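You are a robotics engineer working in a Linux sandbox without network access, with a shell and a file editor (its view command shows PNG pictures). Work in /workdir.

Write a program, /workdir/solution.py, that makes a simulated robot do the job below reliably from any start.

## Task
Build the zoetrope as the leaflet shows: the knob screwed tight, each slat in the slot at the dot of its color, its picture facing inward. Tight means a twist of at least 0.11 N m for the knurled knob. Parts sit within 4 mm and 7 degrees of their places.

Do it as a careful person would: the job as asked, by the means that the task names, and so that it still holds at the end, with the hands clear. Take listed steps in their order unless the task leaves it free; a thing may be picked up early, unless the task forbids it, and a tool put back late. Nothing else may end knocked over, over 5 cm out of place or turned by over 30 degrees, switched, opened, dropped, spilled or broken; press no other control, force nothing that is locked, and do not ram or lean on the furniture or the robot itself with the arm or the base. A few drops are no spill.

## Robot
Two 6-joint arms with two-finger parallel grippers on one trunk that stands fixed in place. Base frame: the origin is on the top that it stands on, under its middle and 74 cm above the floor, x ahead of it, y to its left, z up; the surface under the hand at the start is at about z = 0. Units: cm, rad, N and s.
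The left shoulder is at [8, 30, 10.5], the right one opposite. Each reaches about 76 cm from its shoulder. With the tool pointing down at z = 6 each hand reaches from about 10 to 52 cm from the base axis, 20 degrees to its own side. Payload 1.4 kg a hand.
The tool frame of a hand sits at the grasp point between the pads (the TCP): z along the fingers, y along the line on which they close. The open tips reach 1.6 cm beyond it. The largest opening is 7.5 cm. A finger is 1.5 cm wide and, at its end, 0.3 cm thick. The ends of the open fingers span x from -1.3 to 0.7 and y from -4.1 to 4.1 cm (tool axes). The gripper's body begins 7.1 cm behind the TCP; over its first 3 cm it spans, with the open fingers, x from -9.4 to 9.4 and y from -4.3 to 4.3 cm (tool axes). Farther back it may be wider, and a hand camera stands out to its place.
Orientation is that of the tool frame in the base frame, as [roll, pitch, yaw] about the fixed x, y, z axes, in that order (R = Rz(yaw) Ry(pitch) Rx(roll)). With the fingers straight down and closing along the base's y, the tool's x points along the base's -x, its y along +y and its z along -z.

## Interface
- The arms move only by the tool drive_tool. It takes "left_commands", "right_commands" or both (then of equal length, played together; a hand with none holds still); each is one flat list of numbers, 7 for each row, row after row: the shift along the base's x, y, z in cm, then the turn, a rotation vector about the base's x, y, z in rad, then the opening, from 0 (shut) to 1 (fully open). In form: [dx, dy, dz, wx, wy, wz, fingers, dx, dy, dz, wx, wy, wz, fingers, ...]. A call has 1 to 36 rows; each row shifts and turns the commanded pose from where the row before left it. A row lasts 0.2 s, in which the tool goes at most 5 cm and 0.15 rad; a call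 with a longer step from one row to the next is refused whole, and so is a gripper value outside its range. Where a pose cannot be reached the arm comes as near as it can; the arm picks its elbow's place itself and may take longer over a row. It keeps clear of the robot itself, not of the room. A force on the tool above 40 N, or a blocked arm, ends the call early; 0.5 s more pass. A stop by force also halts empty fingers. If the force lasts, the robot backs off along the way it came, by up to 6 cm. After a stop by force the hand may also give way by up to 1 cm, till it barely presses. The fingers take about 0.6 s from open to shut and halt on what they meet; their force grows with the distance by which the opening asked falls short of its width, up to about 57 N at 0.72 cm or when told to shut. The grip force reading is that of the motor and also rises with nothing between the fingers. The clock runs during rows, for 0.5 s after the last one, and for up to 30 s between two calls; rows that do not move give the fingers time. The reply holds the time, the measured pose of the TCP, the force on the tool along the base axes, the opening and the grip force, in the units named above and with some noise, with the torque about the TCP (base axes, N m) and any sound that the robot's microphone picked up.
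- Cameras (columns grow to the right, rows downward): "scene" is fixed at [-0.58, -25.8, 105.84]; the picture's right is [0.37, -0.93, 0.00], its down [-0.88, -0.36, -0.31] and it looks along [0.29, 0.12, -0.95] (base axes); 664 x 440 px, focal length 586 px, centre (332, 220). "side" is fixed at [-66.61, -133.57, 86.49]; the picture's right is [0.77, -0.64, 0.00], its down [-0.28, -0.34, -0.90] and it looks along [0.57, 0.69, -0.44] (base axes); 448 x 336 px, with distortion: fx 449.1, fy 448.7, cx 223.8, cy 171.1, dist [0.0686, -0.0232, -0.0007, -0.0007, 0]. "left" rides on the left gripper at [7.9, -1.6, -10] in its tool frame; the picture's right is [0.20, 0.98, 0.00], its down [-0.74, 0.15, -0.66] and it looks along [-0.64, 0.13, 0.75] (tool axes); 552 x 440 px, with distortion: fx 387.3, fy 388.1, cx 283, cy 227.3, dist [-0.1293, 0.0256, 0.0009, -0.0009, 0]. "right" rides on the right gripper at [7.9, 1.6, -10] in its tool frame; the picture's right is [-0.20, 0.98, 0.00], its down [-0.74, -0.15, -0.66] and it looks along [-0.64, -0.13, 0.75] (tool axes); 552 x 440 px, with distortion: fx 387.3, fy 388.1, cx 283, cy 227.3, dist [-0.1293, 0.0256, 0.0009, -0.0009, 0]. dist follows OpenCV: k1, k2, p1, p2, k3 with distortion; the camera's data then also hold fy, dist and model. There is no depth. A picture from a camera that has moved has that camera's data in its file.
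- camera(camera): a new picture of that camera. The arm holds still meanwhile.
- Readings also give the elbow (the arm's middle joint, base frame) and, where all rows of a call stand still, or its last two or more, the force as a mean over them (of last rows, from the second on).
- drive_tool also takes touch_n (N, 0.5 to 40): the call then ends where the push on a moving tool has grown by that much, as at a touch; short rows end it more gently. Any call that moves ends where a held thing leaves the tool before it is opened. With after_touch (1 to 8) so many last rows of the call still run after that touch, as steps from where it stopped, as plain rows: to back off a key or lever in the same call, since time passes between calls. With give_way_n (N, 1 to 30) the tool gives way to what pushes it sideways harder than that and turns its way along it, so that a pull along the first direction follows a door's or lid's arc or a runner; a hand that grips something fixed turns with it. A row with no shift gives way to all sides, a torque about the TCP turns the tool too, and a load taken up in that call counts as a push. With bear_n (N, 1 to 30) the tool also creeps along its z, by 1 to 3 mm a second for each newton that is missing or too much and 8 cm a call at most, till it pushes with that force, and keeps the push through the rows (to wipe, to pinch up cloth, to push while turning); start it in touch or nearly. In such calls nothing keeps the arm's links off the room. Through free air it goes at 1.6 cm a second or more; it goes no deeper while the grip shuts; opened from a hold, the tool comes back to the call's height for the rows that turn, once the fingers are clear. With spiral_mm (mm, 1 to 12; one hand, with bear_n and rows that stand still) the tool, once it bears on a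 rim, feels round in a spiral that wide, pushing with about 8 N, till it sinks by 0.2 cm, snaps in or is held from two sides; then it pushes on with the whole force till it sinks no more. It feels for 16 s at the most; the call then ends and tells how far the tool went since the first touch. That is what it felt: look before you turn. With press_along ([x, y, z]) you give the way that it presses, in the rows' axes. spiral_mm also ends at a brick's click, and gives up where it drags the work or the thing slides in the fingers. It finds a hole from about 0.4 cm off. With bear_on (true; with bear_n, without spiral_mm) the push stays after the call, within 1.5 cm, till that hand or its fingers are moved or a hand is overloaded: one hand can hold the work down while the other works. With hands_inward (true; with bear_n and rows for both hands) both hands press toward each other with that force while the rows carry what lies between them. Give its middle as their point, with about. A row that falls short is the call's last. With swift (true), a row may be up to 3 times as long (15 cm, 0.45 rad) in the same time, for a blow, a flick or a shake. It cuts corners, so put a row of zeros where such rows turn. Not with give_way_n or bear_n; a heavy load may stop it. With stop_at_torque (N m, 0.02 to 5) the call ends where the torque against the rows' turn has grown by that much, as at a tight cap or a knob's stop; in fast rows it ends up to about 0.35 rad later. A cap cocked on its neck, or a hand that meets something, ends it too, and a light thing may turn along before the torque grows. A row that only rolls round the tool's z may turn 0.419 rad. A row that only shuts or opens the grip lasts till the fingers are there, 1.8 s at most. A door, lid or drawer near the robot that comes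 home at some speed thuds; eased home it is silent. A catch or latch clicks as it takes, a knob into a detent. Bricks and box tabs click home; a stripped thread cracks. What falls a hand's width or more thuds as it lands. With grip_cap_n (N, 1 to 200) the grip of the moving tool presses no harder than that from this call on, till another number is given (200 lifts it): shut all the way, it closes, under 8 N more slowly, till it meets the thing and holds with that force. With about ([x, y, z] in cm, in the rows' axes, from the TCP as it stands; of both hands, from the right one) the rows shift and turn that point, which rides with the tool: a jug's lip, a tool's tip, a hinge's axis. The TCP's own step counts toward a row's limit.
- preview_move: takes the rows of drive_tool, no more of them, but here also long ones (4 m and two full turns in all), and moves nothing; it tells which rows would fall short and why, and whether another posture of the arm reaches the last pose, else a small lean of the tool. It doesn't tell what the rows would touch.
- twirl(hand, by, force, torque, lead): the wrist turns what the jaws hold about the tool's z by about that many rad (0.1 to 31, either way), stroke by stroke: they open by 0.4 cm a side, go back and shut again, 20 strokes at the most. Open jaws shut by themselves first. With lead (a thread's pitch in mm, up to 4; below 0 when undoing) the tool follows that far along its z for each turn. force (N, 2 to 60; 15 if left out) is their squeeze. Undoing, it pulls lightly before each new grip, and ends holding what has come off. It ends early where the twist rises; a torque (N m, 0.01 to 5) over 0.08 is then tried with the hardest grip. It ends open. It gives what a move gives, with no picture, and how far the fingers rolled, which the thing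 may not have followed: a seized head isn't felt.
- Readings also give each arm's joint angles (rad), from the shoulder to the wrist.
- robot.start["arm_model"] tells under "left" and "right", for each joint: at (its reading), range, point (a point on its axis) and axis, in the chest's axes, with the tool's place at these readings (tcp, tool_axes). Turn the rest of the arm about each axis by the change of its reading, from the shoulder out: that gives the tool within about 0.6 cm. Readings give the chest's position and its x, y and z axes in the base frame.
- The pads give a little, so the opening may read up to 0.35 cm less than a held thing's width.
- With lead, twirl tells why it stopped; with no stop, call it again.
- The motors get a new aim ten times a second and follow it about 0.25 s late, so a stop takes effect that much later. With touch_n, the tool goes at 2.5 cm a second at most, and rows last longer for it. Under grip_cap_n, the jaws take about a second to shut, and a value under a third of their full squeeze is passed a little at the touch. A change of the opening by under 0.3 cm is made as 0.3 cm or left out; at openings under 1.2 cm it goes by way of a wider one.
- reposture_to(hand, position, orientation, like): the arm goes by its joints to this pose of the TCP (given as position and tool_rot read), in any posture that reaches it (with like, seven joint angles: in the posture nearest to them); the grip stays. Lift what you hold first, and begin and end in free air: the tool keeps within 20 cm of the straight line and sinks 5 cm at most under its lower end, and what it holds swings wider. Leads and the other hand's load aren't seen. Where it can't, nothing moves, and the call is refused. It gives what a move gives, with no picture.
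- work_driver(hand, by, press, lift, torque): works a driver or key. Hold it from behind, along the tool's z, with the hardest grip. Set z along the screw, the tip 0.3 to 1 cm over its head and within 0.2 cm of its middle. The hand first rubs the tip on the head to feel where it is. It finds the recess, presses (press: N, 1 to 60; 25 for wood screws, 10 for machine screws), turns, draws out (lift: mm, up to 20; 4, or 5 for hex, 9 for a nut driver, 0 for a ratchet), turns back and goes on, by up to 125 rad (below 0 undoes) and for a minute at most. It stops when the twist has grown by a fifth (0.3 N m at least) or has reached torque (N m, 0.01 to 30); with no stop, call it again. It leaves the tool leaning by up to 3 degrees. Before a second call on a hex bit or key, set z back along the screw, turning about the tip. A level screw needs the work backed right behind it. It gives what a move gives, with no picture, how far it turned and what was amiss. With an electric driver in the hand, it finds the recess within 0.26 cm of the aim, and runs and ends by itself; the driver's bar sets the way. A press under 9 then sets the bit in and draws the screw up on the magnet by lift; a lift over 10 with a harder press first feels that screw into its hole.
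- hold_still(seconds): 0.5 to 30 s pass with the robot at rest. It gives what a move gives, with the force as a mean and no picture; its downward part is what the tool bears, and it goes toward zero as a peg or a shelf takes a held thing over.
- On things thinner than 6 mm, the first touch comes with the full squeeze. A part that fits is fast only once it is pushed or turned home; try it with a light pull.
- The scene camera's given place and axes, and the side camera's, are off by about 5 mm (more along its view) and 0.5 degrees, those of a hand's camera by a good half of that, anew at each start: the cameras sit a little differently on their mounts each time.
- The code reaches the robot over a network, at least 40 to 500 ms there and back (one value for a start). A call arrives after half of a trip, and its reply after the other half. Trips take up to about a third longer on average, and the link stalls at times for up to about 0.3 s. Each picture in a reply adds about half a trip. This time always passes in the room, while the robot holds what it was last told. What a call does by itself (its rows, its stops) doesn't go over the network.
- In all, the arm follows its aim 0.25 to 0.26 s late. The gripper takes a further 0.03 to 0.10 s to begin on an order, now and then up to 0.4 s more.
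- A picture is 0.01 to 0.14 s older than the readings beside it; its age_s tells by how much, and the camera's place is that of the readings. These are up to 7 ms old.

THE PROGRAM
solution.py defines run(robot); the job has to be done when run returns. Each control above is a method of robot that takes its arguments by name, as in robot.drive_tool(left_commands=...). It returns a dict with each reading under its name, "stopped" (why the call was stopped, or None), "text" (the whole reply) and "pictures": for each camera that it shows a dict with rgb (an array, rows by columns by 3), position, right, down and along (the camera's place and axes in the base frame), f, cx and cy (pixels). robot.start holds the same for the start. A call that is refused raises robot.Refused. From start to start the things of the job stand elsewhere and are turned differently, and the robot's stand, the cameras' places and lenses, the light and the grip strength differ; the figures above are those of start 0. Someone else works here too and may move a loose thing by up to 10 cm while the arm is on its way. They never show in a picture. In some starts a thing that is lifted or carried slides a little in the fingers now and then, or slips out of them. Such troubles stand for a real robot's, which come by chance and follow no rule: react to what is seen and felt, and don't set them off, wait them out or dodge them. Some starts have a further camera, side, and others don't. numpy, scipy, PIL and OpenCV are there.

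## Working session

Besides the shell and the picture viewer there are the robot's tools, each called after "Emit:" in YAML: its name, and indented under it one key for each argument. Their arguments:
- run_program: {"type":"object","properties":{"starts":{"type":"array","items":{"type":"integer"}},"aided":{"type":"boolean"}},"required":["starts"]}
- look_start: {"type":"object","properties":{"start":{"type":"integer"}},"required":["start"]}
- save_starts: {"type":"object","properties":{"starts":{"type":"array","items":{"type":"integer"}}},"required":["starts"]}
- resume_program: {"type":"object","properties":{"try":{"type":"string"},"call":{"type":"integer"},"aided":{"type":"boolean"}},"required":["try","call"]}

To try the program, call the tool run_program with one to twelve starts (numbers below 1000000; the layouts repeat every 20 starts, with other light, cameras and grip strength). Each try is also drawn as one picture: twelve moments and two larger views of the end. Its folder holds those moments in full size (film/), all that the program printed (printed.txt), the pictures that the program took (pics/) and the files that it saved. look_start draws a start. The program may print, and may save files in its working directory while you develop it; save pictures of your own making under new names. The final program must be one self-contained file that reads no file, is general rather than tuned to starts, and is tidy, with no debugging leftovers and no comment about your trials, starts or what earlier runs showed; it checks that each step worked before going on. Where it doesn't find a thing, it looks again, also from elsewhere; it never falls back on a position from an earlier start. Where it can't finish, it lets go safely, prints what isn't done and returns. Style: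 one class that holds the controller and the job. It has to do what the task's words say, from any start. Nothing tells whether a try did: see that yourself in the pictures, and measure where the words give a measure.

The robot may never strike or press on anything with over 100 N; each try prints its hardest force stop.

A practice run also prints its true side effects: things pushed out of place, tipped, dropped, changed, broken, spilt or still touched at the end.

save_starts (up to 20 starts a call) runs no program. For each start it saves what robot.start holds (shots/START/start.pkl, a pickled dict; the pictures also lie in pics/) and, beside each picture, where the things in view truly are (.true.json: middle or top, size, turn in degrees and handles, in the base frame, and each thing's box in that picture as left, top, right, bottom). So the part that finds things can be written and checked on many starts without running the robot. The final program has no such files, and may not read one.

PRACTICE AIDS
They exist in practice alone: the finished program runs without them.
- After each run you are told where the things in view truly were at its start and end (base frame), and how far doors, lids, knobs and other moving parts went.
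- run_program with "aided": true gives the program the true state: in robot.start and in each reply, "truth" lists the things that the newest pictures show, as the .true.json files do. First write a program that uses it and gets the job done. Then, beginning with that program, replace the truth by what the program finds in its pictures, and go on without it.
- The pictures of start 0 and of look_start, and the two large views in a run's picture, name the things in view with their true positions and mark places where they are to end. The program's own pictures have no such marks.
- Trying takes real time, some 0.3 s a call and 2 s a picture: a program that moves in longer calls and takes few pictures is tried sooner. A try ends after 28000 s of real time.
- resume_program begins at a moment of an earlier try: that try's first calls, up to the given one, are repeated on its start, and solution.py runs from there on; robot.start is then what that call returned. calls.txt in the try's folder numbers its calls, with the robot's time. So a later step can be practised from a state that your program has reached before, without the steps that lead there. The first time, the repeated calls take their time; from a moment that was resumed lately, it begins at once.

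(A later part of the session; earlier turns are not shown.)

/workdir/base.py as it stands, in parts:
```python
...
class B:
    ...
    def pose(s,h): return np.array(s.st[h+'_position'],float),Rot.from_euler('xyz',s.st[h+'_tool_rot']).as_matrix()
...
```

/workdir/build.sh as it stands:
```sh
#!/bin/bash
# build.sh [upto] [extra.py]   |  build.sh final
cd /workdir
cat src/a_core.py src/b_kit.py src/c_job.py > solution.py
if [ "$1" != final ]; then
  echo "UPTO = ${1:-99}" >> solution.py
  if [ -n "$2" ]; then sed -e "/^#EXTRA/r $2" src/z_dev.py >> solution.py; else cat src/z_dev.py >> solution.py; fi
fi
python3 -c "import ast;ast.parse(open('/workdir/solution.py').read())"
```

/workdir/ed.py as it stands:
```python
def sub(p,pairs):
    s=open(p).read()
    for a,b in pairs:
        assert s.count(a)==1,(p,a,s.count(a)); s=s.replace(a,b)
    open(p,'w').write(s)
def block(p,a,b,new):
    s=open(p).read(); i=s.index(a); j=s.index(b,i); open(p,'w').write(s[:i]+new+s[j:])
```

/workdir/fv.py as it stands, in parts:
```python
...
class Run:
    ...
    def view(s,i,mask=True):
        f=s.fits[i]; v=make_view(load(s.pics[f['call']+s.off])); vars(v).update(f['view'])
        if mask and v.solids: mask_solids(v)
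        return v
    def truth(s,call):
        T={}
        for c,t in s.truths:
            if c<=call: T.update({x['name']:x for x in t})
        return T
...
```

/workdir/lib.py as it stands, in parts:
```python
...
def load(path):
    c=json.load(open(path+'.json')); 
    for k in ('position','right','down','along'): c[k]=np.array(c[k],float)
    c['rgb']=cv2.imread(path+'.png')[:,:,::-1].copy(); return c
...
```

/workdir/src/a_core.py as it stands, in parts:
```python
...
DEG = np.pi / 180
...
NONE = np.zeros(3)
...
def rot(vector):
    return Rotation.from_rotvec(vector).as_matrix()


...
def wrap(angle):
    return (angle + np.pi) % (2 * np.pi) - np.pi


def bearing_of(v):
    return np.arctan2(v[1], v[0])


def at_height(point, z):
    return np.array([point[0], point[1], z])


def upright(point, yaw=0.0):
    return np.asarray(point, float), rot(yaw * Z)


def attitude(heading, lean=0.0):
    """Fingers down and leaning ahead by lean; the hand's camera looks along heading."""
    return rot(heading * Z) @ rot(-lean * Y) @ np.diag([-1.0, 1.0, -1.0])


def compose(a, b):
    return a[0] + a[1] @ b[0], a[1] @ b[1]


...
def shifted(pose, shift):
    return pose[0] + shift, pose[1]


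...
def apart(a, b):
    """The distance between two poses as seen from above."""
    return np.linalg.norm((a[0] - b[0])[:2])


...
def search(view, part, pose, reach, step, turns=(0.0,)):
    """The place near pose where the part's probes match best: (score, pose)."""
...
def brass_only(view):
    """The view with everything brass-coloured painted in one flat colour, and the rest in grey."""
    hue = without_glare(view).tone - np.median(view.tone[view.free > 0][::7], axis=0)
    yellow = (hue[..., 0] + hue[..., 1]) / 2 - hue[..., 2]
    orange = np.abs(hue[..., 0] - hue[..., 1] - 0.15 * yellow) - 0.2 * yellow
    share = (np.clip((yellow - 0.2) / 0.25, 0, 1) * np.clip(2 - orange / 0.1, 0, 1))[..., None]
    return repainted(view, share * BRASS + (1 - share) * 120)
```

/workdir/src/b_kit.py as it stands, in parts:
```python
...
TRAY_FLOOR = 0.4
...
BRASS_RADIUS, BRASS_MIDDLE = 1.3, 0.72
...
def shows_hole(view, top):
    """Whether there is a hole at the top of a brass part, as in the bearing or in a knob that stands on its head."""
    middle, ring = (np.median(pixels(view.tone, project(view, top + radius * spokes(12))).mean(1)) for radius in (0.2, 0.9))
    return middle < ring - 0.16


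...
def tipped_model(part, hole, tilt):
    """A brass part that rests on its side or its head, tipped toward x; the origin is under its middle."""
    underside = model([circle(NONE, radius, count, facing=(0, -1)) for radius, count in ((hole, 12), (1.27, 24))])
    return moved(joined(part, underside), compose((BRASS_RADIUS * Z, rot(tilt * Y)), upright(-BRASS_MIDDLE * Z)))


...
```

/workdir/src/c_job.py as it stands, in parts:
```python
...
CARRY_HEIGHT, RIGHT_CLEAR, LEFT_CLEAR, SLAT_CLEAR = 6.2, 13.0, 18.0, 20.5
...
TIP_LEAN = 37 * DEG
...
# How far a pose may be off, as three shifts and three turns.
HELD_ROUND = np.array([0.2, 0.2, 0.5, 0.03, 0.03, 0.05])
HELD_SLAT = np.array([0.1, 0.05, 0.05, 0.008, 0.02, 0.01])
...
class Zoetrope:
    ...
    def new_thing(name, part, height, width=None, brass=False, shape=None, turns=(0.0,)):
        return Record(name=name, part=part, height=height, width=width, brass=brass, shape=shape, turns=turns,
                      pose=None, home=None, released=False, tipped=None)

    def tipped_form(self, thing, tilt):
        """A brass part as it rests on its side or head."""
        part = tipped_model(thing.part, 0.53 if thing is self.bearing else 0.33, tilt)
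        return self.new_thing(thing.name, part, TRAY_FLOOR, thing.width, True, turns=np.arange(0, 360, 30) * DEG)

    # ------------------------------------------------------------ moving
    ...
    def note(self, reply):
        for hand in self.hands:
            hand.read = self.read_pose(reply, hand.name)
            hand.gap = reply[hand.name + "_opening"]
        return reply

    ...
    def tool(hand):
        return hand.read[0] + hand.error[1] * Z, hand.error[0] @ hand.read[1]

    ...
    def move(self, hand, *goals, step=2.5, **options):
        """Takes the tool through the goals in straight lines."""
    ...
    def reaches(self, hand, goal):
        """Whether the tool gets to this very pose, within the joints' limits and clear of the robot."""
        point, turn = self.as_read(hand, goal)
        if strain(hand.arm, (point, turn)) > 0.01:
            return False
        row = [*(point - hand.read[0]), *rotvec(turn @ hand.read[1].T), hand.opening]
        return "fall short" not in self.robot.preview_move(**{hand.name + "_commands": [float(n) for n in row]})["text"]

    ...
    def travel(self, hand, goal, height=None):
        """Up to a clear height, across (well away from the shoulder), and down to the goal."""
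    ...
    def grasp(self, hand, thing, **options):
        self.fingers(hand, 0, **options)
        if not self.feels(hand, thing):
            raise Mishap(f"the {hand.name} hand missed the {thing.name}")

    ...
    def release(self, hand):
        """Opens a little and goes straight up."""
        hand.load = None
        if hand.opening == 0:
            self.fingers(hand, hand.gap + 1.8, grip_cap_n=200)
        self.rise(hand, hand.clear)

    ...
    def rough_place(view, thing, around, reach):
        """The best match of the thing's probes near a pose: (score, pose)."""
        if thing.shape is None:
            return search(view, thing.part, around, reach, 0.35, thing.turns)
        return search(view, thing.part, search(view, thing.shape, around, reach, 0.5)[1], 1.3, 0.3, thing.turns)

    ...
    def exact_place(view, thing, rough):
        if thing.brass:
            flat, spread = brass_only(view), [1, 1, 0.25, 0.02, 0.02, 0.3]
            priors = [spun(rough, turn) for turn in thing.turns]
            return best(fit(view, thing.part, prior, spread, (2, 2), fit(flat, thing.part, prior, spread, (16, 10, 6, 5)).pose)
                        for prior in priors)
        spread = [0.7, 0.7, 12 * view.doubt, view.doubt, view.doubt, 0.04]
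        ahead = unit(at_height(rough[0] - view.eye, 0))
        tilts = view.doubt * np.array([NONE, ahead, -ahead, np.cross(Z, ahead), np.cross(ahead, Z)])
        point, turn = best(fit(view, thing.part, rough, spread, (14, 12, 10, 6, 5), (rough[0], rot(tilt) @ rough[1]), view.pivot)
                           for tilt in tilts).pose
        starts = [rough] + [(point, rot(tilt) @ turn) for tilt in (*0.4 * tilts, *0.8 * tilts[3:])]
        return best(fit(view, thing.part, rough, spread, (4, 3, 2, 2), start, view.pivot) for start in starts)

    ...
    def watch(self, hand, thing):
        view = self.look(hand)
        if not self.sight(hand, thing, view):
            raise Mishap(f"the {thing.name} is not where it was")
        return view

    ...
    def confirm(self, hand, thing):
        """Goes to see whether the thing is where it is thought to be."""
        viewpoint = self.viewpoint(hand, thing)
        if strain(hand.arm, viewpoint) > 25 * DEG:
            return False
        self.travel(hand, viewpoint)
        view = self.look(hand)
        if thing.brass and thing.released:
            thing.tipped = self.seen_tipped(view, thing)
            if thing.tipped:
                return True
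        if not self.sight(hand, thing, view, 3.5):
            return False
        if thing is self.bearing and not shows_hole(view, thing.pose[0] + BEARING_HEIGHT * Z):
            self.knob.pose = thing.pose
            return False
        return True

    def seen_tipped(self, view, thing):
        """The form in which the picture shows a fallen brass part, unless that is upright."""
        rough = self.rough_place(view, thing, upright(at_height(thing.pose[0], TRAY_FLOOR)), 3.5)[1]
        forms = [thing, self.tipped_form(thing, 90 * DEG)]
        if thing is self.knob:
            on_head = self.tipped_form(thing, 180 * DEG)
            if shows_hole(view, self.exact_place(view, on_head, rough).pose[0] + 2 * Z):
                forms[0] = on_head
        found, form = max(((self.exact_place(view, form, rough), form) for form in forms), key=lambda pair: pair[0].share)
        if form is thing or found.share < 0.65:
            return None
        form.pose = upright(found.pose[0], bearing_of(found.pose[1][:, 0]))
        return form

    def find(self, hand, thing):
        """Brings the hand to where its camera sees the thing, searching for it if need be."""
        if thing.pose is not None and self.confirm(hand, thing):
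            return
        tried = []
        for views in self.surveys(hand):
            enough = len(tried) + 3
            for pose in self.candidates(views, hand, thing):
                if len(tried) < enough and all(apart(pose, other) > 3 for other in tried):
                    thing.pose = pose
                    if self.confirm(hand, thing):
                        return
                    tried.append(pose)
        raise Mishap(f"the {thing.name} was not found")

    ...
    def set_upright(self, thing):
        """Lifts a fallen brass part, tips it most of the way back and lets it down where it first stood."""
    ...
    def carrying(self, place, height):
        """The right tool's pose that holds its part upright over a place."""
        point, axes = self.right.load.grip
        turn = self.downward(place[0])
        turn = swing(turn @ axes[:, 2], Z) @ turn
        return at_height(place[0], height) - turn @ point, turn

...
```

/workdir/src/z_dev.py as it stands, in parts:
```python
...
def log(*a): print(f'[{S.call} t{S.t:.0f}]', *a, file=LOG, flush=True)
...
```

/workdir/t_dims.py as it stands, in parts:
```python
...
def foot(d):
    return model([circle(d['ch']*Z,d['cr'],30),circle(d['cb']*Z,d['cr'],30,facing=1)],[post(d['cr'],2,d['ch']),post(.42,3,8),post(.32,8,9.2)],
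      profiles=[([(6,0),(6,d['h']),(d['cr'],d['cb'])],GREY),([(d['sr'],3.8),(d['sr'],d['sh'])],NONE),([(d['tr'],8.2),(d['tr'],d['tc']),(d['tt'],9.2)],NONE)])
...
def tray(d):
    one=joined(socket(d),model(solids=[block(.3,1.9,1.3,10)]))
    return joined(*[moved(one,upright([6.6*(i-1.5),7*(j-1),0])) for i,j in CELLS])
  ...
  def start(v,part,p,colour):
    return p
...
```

View /workdir/v/a.png

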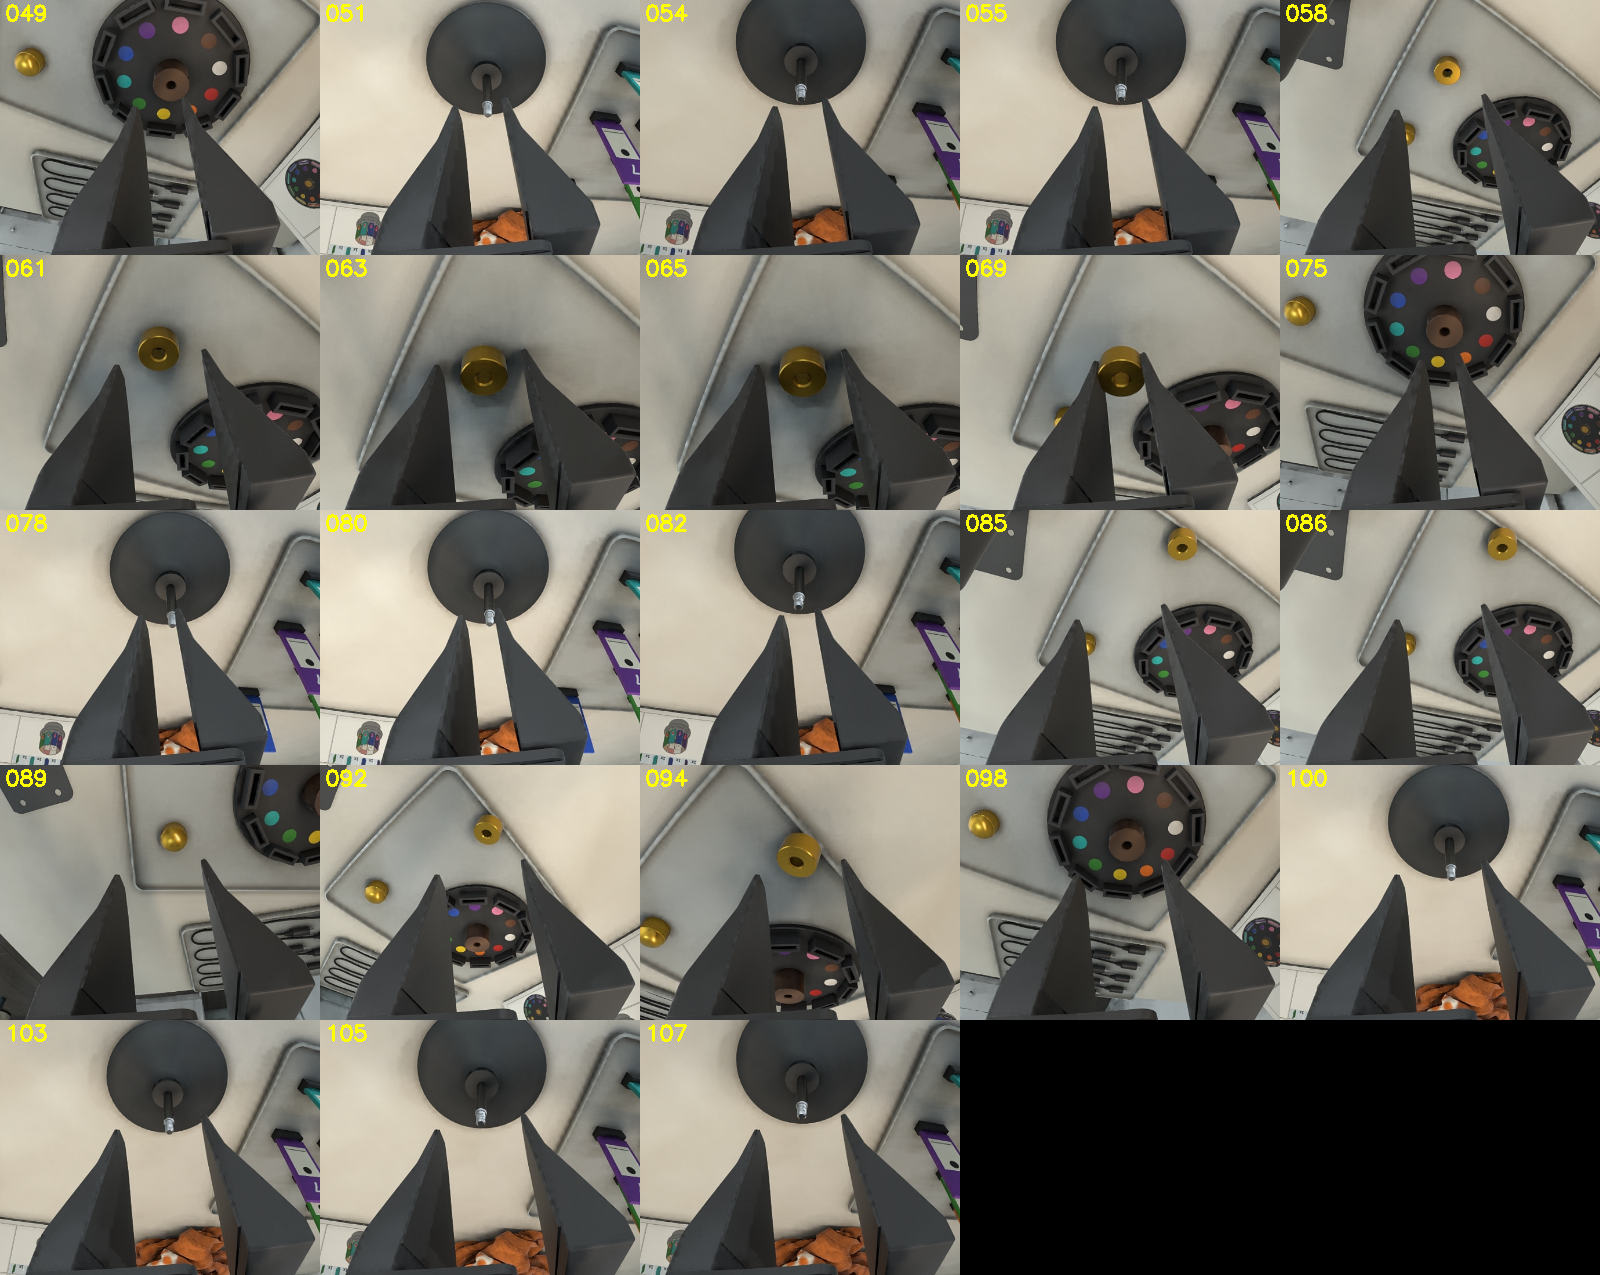

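```bash
cd /workdir && python3 - <<'E'
import cv2,glob,numpy as np,os
fs=sorted(glob.glob('runs/024_start1004/pics/*_right.png'))
ims=[]
for n,c in ((85,(385,60)),(92,(290,110)),(94,(275,155)),(110,None),(112,None),(123,None),(125,None),(146,None)):
    im=cv2.imread(f'runs/024_start1004/pics/{n:03d}_right.png')
    b=im.astype(int); m=((b[...,2]-b[...,0]>70)&(b[...,1]-b[...,0]>50)).astype(np.uint8); m=cv2.morphologyEx(m,cv2.MORPH_OPEN,np.ones((9,9)))
    k,l,s,ce=cv2.connectedComponentsWithStats(m)
    if k<2: continue
    i=1+np.argmax(s[1:,4]); x,y=ce[i].astype(int)
    im=cv2.copyMakeBorder(im,80,80,80,80,0)[y:y+160,x:x+160]
    im=cv2.resize(im,None,fx=2.4,fy=2.4,interpolation=cv2.INTER_CUBIC); cv2.putText(im,str(n),(5,20),0,0.7,(0,255,255),2); ims.append(im)
while len(ims)%4: ims.append(ims[0]*0)
cv2.imwrite('v/a.png',np.vstack([np.hstack(ims[i:i+4]) for i in range(0,len(ims),4)]))
E
ls shots | head -30; python3 - <<'E'
import json,glob
for s in (4,):
    for f in glob.glob(f'/workdir/shots/{s}/pics/*scene*.true.json')+glob.glob(f'/workdir/shots/{s}/*scene*.true.json'):
        for x in json.load(open(f)): 
            if 'slat' not in x['name'] and 'audio' not in x['name']: print(x)
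E
```

```text
0
1
10
11
12
13
14
15
16
17
18
19
2
3
4
5
6
7
8
9Traceback (most recent call last):
  File "<stdin>", line 5, in <module>
TypeError: string indices must be integers, not 'str'
```

View /workdir/v/a.png

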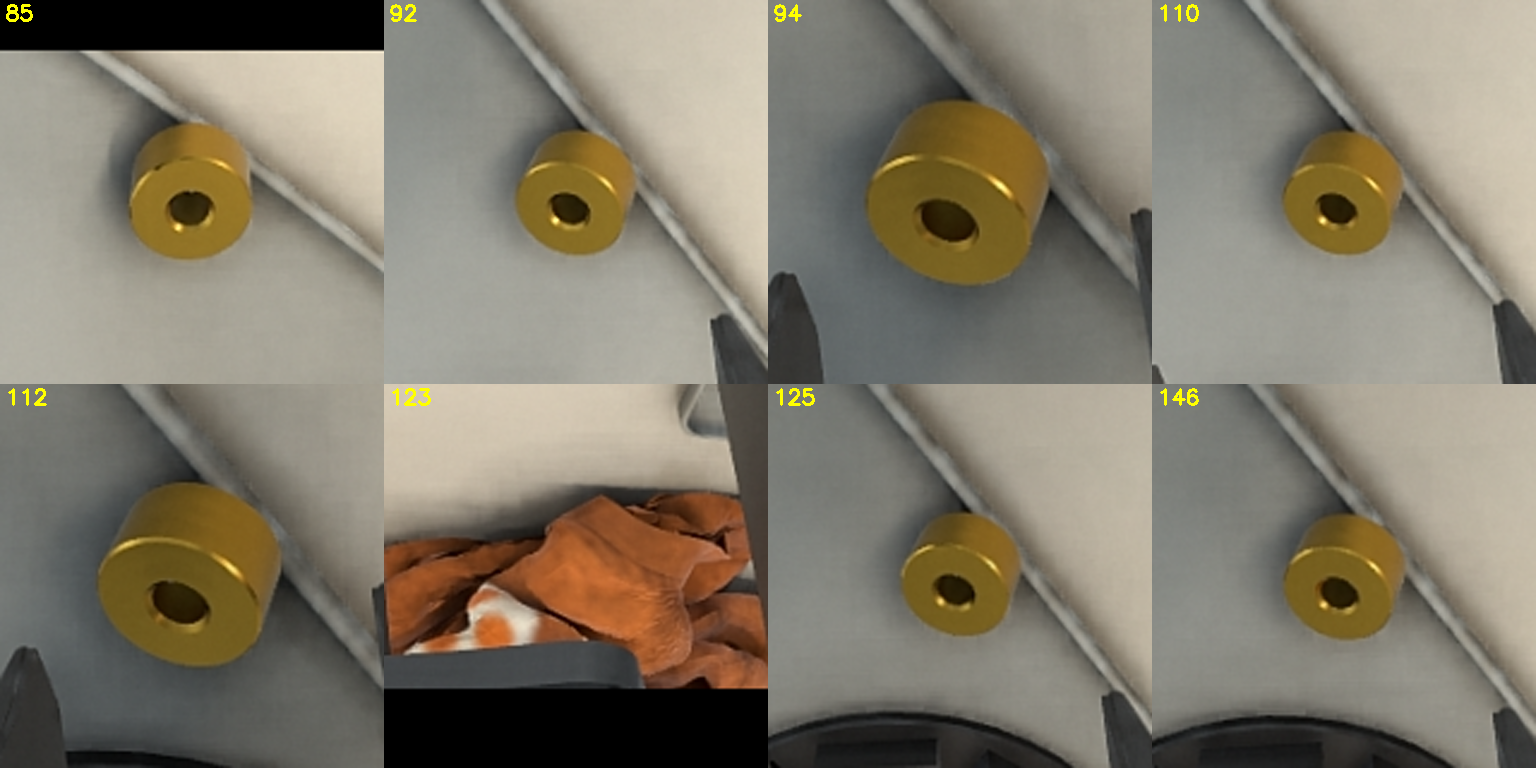

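```bash
cd /workdir && python3 - <<'E'
import json,glob
for s in (4,):
    for f in glob.glob(f'/workdir/shots/{s}/pics/*scene*.true.json')+glob.glob(f'/workdir/shots/{s}/*scene*.true.json'):
        d=json.load(open(f)); print(d.keys())
        for k,v in d.items():
            if isinstance(v,list):
                for x in v:
                    if isinstance(x,dict) and 'slat' not in x['name'] and 'audio' not in x['name']: print(x)
E
cat M.py lib.py draw.py ed.py
```

```text
dict_keys(['time_s', 'things'])
{'name': 'zoetrope foot', 'centre': [23.9, -9.3, 4.6], 'size': [12.0, 12.0, 9.2], 'yaw': 8.0, 'tilt': 0, 'foot_top_z': [0.0, 9.2], 'box': [272, 214, 331, 272]}
{'name': 'brass bearing', 'centre': [20.0, -35.6, 1.1], 'size': [2.6, 2.5, 1.4], 'yaw': 79.0, 'tilt': 0, 'foot_top_z': [0.4, 1.8], 'box': [394, 324, 408, 338]}
{'name': 'slotted disc', 'centre': [32.2, -43.2, 1.9], 'size': [16.0, 16.0, 3.0], 'yaw': -101.0, 'tilt': 0, 'foot_top_z': [0.4, 3.4], 'box': [426, 261, 507, 342]}
{'name': 'knurled knob', 'centre': [18.0, -45.4, 1.5], 'size': [2.6, 2.6, 2.1], 'yaw': 79.0, 'tilt': 0, 'foot_top_z': [0.4, 2.5], 'box': [432, 361, 447, 376]}
import glob
for f in sorted(glob.glob('/workdir/src/[abc]_*.py')): exec(compile(open(f).read(),f,'exec'))
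import numpy as np, cv2, json, pickle
from scipy.spatial.transform import Rotation as Rot
def load(path):
    c=json.load(open(path+'.json')); 
    for k in ('position','right','down','along'): c[k]=np.array(c[k],float)
    c['rgb']=cv2.imread(path+'.png')[:,:,::-1].copy(); return c
def KD(c):
    K=np.array([[c['f'],0,c['cx']],[0,c.get('fy',c['f']),c['cy']],[0,0,1.]]); D=np.array(c.get('dist',[0]*5),float); return K,D
def axes(c):
    M=np.array([c['right'],c['down'],c['along']]).T
    u,_,v=np.linalg.svd(M); return u@v
def ray(c,px):
    K,D=KD(c); p=cv2.undistortPoints(np.array(px,float).reshape(-1,1,2),K,D).reshape(-1,2)
    d=np.c_[p,np.ones(len(p))]@axes(c).T; return d/np.linalg.norm(d,axis=1,keepdims=True)
def onz(c,px,z):
    d=ray(c,px); return c['position']+d*((z-c['position'][2])/d[:,2:3])
def proj(c,P):
    K,D=KD(c); Q=(np.array(P,float).reshape(-1,3)-c['position'])@axes(c)
    return cv2.projectPoints(Q,np.zeros(3),np.zeros(3),K,D)[0].reshape(-1,2)
def tri(cs,pxs):
    A=np.zeros((3,3));b=np.zeros(3)
    for c,p in zip(cs,pxs):
        d=ray(c,p)[0];M=np.eye(3)-np.outer(d,d);A+=M;b+=M@c['position']
    return np.linalg.solve(A,b)
import cv2,numpy as np
def overlay(M,view,part,pose,scale=2,crop=None,rot=True,text=''):
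    im=cv2.resize((np.clip(view.rgb/255,0,1)**.75*255).astype(np.uint8)[:,:,::-1],None,fx=scale,fy=scale,interpolation=cv2.INTER_CUBIC)
    pairs=list(zip(part,pose)) if isinstance(part,list) else [(part,pose)]
    allsp=[]
    for part,pose in pairs:
        e,sp,n=M.edges_in_sight(view,part,pose)
        if not len(e): continue
        off,st=M.edge_offsets(view,sp,n,e[:,3],2); allsp.append(sp)
        for s,o,t in zip(sp,off,st):
            cv2.circle(im,tuple(np.round(((s+.5)*scale-.5)*8).astype(int)),8,(0,255,0) if t>0 and abs(o)<1.2 else (0,0,255),-1,cv2.LINE_AA,3)
    if crop and allsp:
        sp=np.vstack(allsp); c=(sp.min(0)+sp.max(0))/2*scale; w,h=crop
        x0=int(np.clip(c[0]-w/2,0,im.shape[1]-w)); y0=int(np.clip(c[1]-h/2,0,im.shape[0]-h)); im=im[y0:y0+h,x0:x0+w]
    if rot: im=im[::-1,::-1]
    im=im.copy(); cv2.putText(im,text,(4,16),0,.5,(0,255,255),1); return im
def sheet(out,ims,cols):
    H=max(i.shape[0] for i in ims);W=max(i.shape[1] for i in ims)
    ims=[cv2.copyMakeBorder(i,0,H-i.shape[0],0,W-i.shape[1],0) for i in ims]
    while len(ims)%cols: ims.append(np.zeros_like(ims[0]))
    cv2.imwrite(out,np.vstack([np.hstack(ims[i:i+cols]) for i in range(0,len(ims),cols)]))
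def sub(p,pairs):
    s=open(p).read()
    for a,b in pairs:
        assert s.count(a)==1,(p,a,s.count(a)); s=s.replace(a,b)
    open(p,'w').write(s)
def block(p,a,b,new):
    s=open(p).read(); i=s.index(a); j=s.index(b,i); open(p,'w').write(s[:i]+new+s[j:])
```

```bash
cd /workdir && grep -l "slipped out" runs/*/printed.txt; for f in $(grep -l "slipped out" runs/*/log.txt); do echo "## $f"; grep -B5 "MISHAP.*slipped out" $f | cut -c1-170; done 2>/dev/null | head -90
```

```text
runs/013_start6/printed.txt
runs/016_start43/printed.txt
runs/021_start43/printed.txt
runs/024_start1004/printed.txt
runs/024_start1007/printed.txt
## runs/013_start6/log.txt
[123 t171]   sight 308 knob True 0.88 51 [ 19.45 -44.18   0.43] yaw 0.0 err [-0.5 -1.6  0. ] 0.13 tool [ 19.45 -44.09   2.43]
[124 t173]  r fingers<grasp<take 3 d [0. 0. 0.] p [19.52, -44.29, 2.32] F [-0.1, 0.8, 0.0] o 2.49   
[125 t174]  r rise<mount<mount_knob 2 d [0.   0.   3.05] p [19.47, -44.16, 5.37] F [0.1, 0.3, -1.6] o 2.49   
[126 t174]   load 310 pic 126 knob p [ 19.41 -44.07   3.53] d [ 0.05 -0.14  0.05] [-0.5 -0.7 -0. ] share 0.89 47
[127 t176]  r travel<mount<mount_knob 24 d [ 0.99 36.82  7.7 ] p [19.52, -43.4, 13.79] F [-0.3, -0.9, -0.9] o 0.0  ['stopped in row 5 (right hand): the held thing left th
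[127 t176] MISHAP mounting the knob the knob slipped out of the right hand
## runs/016_start43/log.txt
[52 t72]   sight 189 bearing True 0.93 62 [ 25.4  -38.97   0.37] yaw -0.0 err [-1.2 -0.1  0. ] 0.05 tool [ 25.49 -38.9    2.35] dbt 0.036 
[53 t74]  r fingers<grasp<take 3 d [0. 0. 0.] p [25.49, -39.06, 2.3] F [0.8, -0.3, 1.3] o 2.48   
[54 t75]  r rise<mount<mount_bearing 2 d [0.   0.   3.85] p [25.66, -39.18, 6.01] F [1.3, 0.3, -1.4] o 2.48   
[55 t75]   load 191 pic 55 bearing p [ 25.61 -39.07   4.16] d [ 0.09 -0.12  0.02] [0.8 0.1 0. ] share 0.90 57
[56 t77]  r travel<mount<mount_bearing 7 d [-2.09  9.76  0.06] p [23.45, -29.31, 6.02] F [1.4, 0.1, 0.0] o 0.0  ['stopped in row 7 (right hand): the held thing left the t
[56 t77] MISHAP mounting the bearing the bearing slipped out of the right hand
## runs/021_start43/log.txt
[84 t106]   sight 328 disc True 0.96 352 [ 39.29 -42.68   0.97] yaw 5.2 err [-0.6  0.6  0. ] 0.01 tool [ 39.25 -42.66   2.88] dbt 0.005 
[85 t108]  r fingers<grasp<take 3 d [0. 0. 0.] p [39.24, -42.79, 2.9] F [1.9, -1.0, 0.6] o 3.29   
[86 t109]  r rise<mount<mount_disc 2 d [0.   0.   3.29] p [39.25, -42.78, 6.0] F [-0.8, 1.2, -1.5] o 3.29   
[87 t109]   load 336 pic 87 disc p [ 39.25 -42.71   4.14] d [-0.05 -0.16  0.05] [ 0.  -0.  -0.1] share 0.95 334
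[88 t111]  r travel<mount<mount_disc 10 d [-9.7  15.68 -0.04] p [33.51, -32.99, 6.36] F [1.7, -0.4, 0.8] o 0.0  ['stopped in row 6 (right hand): the held thing left the t
[88 t111] MISHAP mounting the disc the disc slipped out of the right hand
--
[115 t145]   sight 533 disc True 0.94 344 [ 36.42 -43.63   0.97] yaw 8.5 err [-0.6  0.6  0. ] 0.01 tool [ 36.39 -43.66   3.07] dbt 0.009 
[116 t147]  r fingers<grasp<take 3 d [0. 0. 0.] p [36.43, -43.75, 3.07] F [-0.6, 0.2, -0.8] o 3.33   
[117 t148]  r rise<mount<mount_disc 2 d [0.   0.   3.12] p [36.45, -43.88, 6.15] F [0.4, 0.4, -0.8] o 3.44   
[118 t148]   load 542 pic 118 disc p [ 36.41 -43.64   4.06] d [0. 0. 0.] [0. 0. 0.] share 0.24 85
[119 t149]  r travel<mount<mount_disc 10 d [-8.11 15.96 -0.06] p [36.43, -43.87, 6.14] F [-0.2, 1.4, -0.3] o 0.0  ['stopped in row 1 (right hand): the held thing left the
[119 t149] MISHAP mounting the disc the disc slipped out of the right hand
```

```bash
cd /workdir && cat t_stat.py | head -40; cat runs/024_start1007/printed.txt; python3 - <<'E'
import glob,re
# phases at which slats slid
for f in sorted(glob.glob('/workdir/runs/02[12]*/log.txt')):
    last=0;n=0;step=''
    out=[]
    for l in open(f):
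        if '=====' in l: step=l.split('=====')[1].strip(); last=0;n=0
        m=re.search(r'load \d+ pic \d+ (\w+) p \[(.*?)\] d \[(.*?)\]',l)
        if m:
            n+=1; d=float(m.group(3).split()[2])
            if abs(d-last)>0.3: out.append(f'{step.split()[2]}#{n}:{d-last:.1f}')
            last=d
    print(f.split('/')[3],out)
E
```

```text
import sys,glob,pickle,re
from fv import *
for d in sorted(sum((glob.glob(f'runs/{r}*') for r in sys.argv[1:]),[])):
    R=Run(d); ev=R.D['events']; L=open(d+'/log.txt').read()
    sl={}
    for e in ev:
        if e['kind']=='load':
            dd=compose(invert(e['first']),e['grip']); k=e['step'].split()[2][:3]
            sl[k]=min(sl.get(k,0),dd[0][2])
    ts=[R.fits[e['index']]['result'] for e in ev if e['kind']=='sight' and e['ok']]
    T=R.truth(10**6); off=[]
    if 'slotted disc' in T:
        c=np.array(T['slotted disc']['centre']); off=[np.hypot(*(np.array(x['centre'])-c)[:2])-6.853 for n,x in T.items() if n.endswith('slat') and x['centre'][2]>10]
    print(d[5:],'slides',{k:round(v,1) for k,v in sl.items() if v<-0.25},'RE',L.count(' RE'),'touch',L.count('force on the tool changed'),'mincount',min(r.count for r in ts),'minshare %.2f'%min(r.share for r in ts),'rad %.2f..%.2f'%(min(off+[0]),max(off+[0])),'inserts',len(re.findall(r'l insert_slat',L)))
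mounting the bearing: the bearing slipped out of the right hand
The zoetrope is built.
021_start108 []
021_start150 ['knob#3:0.4', 'knob#6:-0.4', 'orange#2:-0.4', 'pink#1:-0.4', 'blue#3:-0.7', 'blue#5:0.5', 'blue#6:-0.5', 'blue#7:0.5', 'blue#11:-0.4', 'blue#12:0.5', 'blue#13:-0.4', 'blue#15:-0.3', 'blue#16:0.5', 'blue#18:-0.5', 'blue#19:0.3', 'blue#20:-0.4', 'blue#21:0.3', 'blue#37:-0.4', 'blue#38:0.4', 'teal#2:-0.3']
021_start171 ['red#9:-0.3', 'red#10:0.3', 'yellow#5:-1.2', 'yellow#6:1.2', 'purple#4:-0.3', 'purple#5:0.3', 'blue#8:-0.4', 'blue#9:0.4', 'teal#9:-0.7', 'teal#10:0.7', 'green#7:-0.7', 'green#8:0.7']
021_start234 ['brown#3:-0.3', 'pink#3:-0.3', 'pink#4:0.3']
021_start255 ['green#4:-1.3', 'green#5:1.3']
021_start276 []
021_start43 ['teal#1:-0.4']
021_start6 ['yellow#3:-0.5', 'yellow#6:0.4', 'yellow#23:-0.4', 'yellow#26:0.6', 'yellow#35:-0.6', 'yellow#38:0.3']
022_start150 ['white#1:-0.4', 'brown#1:-0.3']
022_start276 []
022_start297 ['orange#1:-0.3', 'purple#1:-0.4']
022_start318 ['knob#3:0.3']
022_start339 []
022_start340 []
022_start361 []
022_start382 []
022_start403 []
022_start424 []
022_start445 []
022_start6 ['blue#1:-0.7', 'green#1:-0.4', 'green#2:-0.7']
```

```bash
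cd /workdir && cp -r src src_024 && python3 - <<'E'
from ed import *
sub('src/b_kit.py',[('''    """A brass part that rests on its side or its head, tipped toward x; the origin is under its middle."""''',
'''    """A brass part that is tipped toward x; the origin is at its middle."""'''),
("compose((BRASS_RADIUS * Z, rot(tilt * Y)), upright(-BRASS_MIDDLE * Z))","compose((NONE, rot(tilt * Y)), upright(-BRASS_MIDDLE * Z))")])
sub('src/c_job.py',[
('''HELD_ROUND = np''','''STANDING_BRASS = np.array([1, 1, 0.25, 0.02, 0.02, 0.3])
FALLEN_BRASS = np.array([2, 2, 2, 0.2, 0.2, 0.3])
HELD_ROUND = np'''),
('''                      pose=None, home=None, released=False, tipped=None)''','''                      pose=None, home=None, released=False, fallen=None, tilt=None)'''),
('''    def tipped_form(self, thing, tilt):
        """A brass part as it rests on its side or head."""
        part = tipped_model(thing.part, 0.53 if thing is self.bearing else 0.33, tilt)
        return self.new_thing(thing.name, part, TRAY_FLOOR, thing.width, True, turns=np.arange(0, 360, 30) * DEG)
''','''    def fallen_form(self, thing, tilt):
        """A brass part as it may rest after a fall."""
        part = tipped_model(thing.part, 0.53 if thing is self.bearing else 0.33, tilt)
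        form = self.new_thing(thing.name, part, TRAY_FLOOR + BRASS_RADIUS, thing.width, True, turns=np.arange(0, 360, 30) * DEG)
        form.tilt = tilt
        return form
'''),
("brass_only(view), [1, 1, 0.25, 0.02, 0.02, 0.3]","brass_only(view), STANDING_BRASS if thing.tilt is None else FALLEN_BRASS"),
('''            thing.tipped = self.seen_tipped(view, thing)
            if thing.tipped:''','''            thing.fallen = self.seen_fallen(view, thing)
            if thing.fallen:'''),
('''            if thing.tipped:
                self.set_upright(thing)''','''            if thing.fallen:
                self.set_upright(thing)'''),
('''        if thing.tipped:
            raise''','''        if thing.fallen:
            raise'''),
])
block('src/c_job.py','    def seen_tipped','    def find(','''    def seen_fallen(self, view, thing):
        """The form in which the picture shows a fallen brass part, unless it stands upright on the table or the tray."""
        rough = self.rough_place(view, thing, upright(at_height(thing.pose[0], TRAY_FLOOR)), 3.5)[1]
        forms = [self.fallen_form(thing, tilt * DEG) for tilt in (15, 50, 90)]
        fits = [(self.exact_place(view, form, shifted(rough, BRASS_MIDDLE * Z)), form) for form in forms]
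        found, form = max(fits, key=lambda pair: pair[0].share)
        middle, axis = found.pose[0], found.pose[1] @ rot(form.tilt * Y) @ Z
        if found.share < 0.65 or middle[2] < 0 or (axis[2] > np.cos(8 * DEG) and middle[2] < 2):
            return None
        form = self.fallen_form(thing, np.arccos(axis[2]))
        form.pose = upright(middle, bearing_of(axis))
        return form

''')
E
grep -n "STATE" runs/*/log.txt | cut -c1-220 | head -40
```

```text
runs/018_start65/log.txt:28:[33 t46] STATE bearing (array([ 25.59, -42.44,   0.29]), array([[-0.53,  0.85,  0.  ],
runs/019_start65/log.txt:26:[35 t46] STATE bearing (array([ 25.84, -42.43,   0.29]), 60, np.float64(-120.32926875008827)) [([25.8, -42.3, 1.6], 152.0, 90)]
runs/019_start65/log.txt:38:[48 t69] STATE bearing None [([26.5, -42.2, 1.1], 78.0, 0)]
runs/019_start65/log.txt:53:[65 t93] STATE knob (array([ 24.55, -54.15,   0.47]), 66, np.float64(179.99654415928825)) [([24.4, -53.8, 1.5], 177.0, 180)]
runs/019_start65/log.txt:64:[78 t115] STATE knob (array([ 25.34, -54.3 ,   0.39]), 66, np.float64(46.9574828295798)) [([25.5, -53.7, 1.6], 132.0, 88)]
runs/020_start150/log.txt:21:[26 t48] STATE bearing (array([ 25.34, -35.31,   0.16]), 60, np.float64(-136.03978148633243)) [([25.4, -34.4, 1.6], 137.0, 90)]
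runs/020_start150/log.txt:32:[38 t73] STATE bearing None [([25.3, -34.9, 1.1], 64.0, 0)]
runs/020_start150/log.txt:46:[54 t102] STATE knob (array([ 24.04, -48.81,   0.26]), 66, np.float64(30.006074672973348)) [([24.9, -47.7, 1.5], -114.0, 180)]
runs/020_start150/log.txt:56:[66 t128] STATE knob (array([ 24.51, -45.78,   0.24]), 66, np.float64(-161.0458023346978)) [([25.0, -44.8, 1.6], -64.0, 88)]
runs/020_start150/log.txt:67:[78 t154] STATE knob None [([24.9, -44.9, 1.5], -4.0, 0)]
runs/020_start192/log.txt:22:[29 t54] STATE bearing (array([ 18.34, -39.04,   0.14]), 60, np.float64(-153.99198121603763)) [([18.5, -38.6, 1.6], 115.0, 90)]
runs/020_start192/log.txt:33:[45 t78] STATE bearing None [([19.4, -38.2, 1.1], 42.0, 0)]
runs/020_start192/log.txt:47:[61 t104] STATE knob (array([ 18.58, -49.06,   0.27]), 66, np.float64(-118.86382358032712)) [([18.6, -48.8, 1.6], 149.0, 88)]
runs/020_start192/log.txt:57:[73 t125] STATE knob (array([ 18.35, -49.63,   0.42]), 66, np.float64(-59.99987591502406)) [([18.5, -49.2, 1.5], 177.0, 180)]
runs/020_start192/log.txt:67:[85 t144] STATE knob (array([ 19.12, -48.  ,   0.41]), 66, np.float64(-117.4763710574004)) [([19.2, -47.8, 1.6], 152.0, 88)]
runs/020_start192/log.txt:78:[97 t163] STATE knob None [([18.7, -48.5, 1.5], 176.0, 0)]
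```

```bash
cd /workdir && python3 - <<'E'
from ed import *
block('src/c_job.py','    def seen_fallen','    def find(','''    def seen_fallen(self, view, thing):
        """The form in which the picture shows a fallen brass part, unless it stands upright on the table or the tray."""
        rough = self.rough_place(view, thing, upright(at_height(thing.pose[0], TRAY_FLOOR)), 3.5)[1]

        def fitted(tilt):
            found = self.exact_place(view, self.fallen_form(thing, tilt), shifted(rough, BRASS_MIDDLE * Z))
            return found.share, found.pose[0], found.pose[1] @ rot(tilt * Y) @ Z

        tilts = np.array([10, 50, 90]) * DEG
        if thing is self.knob and shows_hole(view, fitted(np.pi)[1] + BRASS_MIDDLE * Z):
            tilts = np.pi - tilts
        share, middle, axis = max(map(fitted, tilts), key=lambda result: result[0])
        if share < 0.65 or middle[2] < 0 or (axis[2] > np.cos(8 * DEG) and middle[2] < 2):
            return None
        form = self.fallen_form(thing, np.arccos(axis[2]))
        form.pose = upright(middle, bearing_of(axis))
        return form

''')
block('src/c_job.py','    def set_upright','    def carrying(','''    def set_upright(self, thing):
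        """Lifts a fallen brass part, tips it back as far as the hand can and lets it down where it first stood."""
        hand, form, home = self.right, thing.fallen, thing.home[0]

        def stance(middle, heading, lean, above=0.0):
            turn = attitude(heading, lean)
            return middle + above * Z - 1.05 * turn[:, 2], turn

        top = bearing_of(form.pose[1][:, 0])
        ways = [(top + flip, sign, share * min(form.tilt / 2, TIP_LEAN))
                for share in (1, 0.5, 0) for flip, sign in ((np.pi, 1), (0, -1))]
        for heading, sign, lean in ways:
            if all(self.reaches(hand, stance(form.pose[0], heading, sign * lean, above)) for above in (0, 3)):
                break
        self.travel(hand, stance(form.pose[0], heading, sign * lean, 3))
        self.watch(hand, form)
        self.move(hand, *[stance(form.pose[0], heading, sign * lean, above) for above in (2, 0)], step=0.5, touch_n=8)
        self.grasp(hand, form)
        thing.pose, thing.fallen = thing.home, None
        back = min(form.tilt - lean, TIP_LEAN)
        rest = form.tilt - lean - back
        middle = at_height(home, TRAY_FLOOR + BRASS_MIDDLE * abs(np.cos(rest)) + BRASS_RADIUS * np.sin(rest))
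        side = np.sign(wrap(heading - bearing_of(form.pose[0] - hand.arm.points[0])))
        sideways = bearing_of(home - hand.arm.points[0]) + side * 60 * DEG, -sign * back
        self.travel(hand, stance(middle, *sideways, 2), CARRY_HEIGHT + 2 if apart(form.pose, [home]) < 12 else hand.clear + 1)
        self.move(hand, stance(middle, *sideways, 0.25), step=0.5, touch_n=8)
        self.release(hand)

''')
E
cat > x_drop.py <<'E'
ATTEMPTS = 14
class Dev(Dev):
    plan = None
    def take(self, hand, thing, pose, put_back):
        super().take(hand, thing, pose, put_back)
        if self.plan is None:
            self.rng = np.random.default_rng(int(abs(self.robot.start['right_position'][2] * 1000 + self.robot.start['left_position'][0] * 1e4)))
            self.plan = {k: list(v) for k, v in PLAN.items()}
        self.armed = None
        if self.plan.get(thing.name) and 'mounting the ' + thing.name == S.step:
            lo, hi = self.plan[thing.name].pop(0); D = apart(thing.home, self.foot.pose)
            d = self.rng.uniform(lo, hi)
            self.armed = (thing.home, d if d > 0 else D + d)
    def drive(self, hand, rows, **options):
        if getattr(self, 'armed', None) and hand is self.right and hand.load:
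            home, d = self.armed; pts = self.tool(hand)[0] + np.cumsum(np.array(rows)[:, :3], 0)
            far = np.nonzero(np.linalg.norm((pts - home[0])[:, :2], axis=1) >= d)[0]
            if len(far):
                k = far[0]; self.armed = None
                if k > 30: super().drive(hand, rows[:k - 30]); rows = rows[k - 30:]; k = 30
                out = [[*r, 0.0] for r in rows[:k]] + [[*r, (hand.gap + 0.8) / 7.5] for r in (list(rows[k:k + 2]) + [np.zeros(6)] * 4)[:5]]
                self.note(self.robot.drive_tool(right_commands=[float(n) for r in out for n in r]))
                log('DROP', hand.load.thing.name, 'at', pts[k], 'd %.1f' % d)
                return super().drive(hand, [np.zeros(6)] * 3)
        return super().drive(hand, rows, **options)
    def seen_fallen(self, view, thing):
        f = super().seen_fallen(view, thing)
        log('STATE', view.call, thing.name, f and (f.pose[0], round(f.tilt / DEG), round(bearing_of(f.pose[1][:, 0]) / DEG)), [(x['centre'], x['yaw'], x['tilt']) for x in S.truth.values() if thing.name in x['name']])
        S.states = getattr(S, 'states', []) + [dict(call=view.call, name=thing.name, view={k: v for k, v in vars(view).items() if k not in ('rgb', 'tone', 'free')}, pose=thing.pose, truth=[x for x in S.truth.values() if thing.name in x['name']])]
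        pickle.dump(S.states, open('states.pkl', 'wb'))
        return f
PLAN = {'bearing': [(4, 8), (4, 8), (6, 12), (-12, -2)], 'knob': [(2, 12), (12, 20), (-10, -2)]}
E
./build.sh 6 x_drop.py
```

```text
(no output)
```

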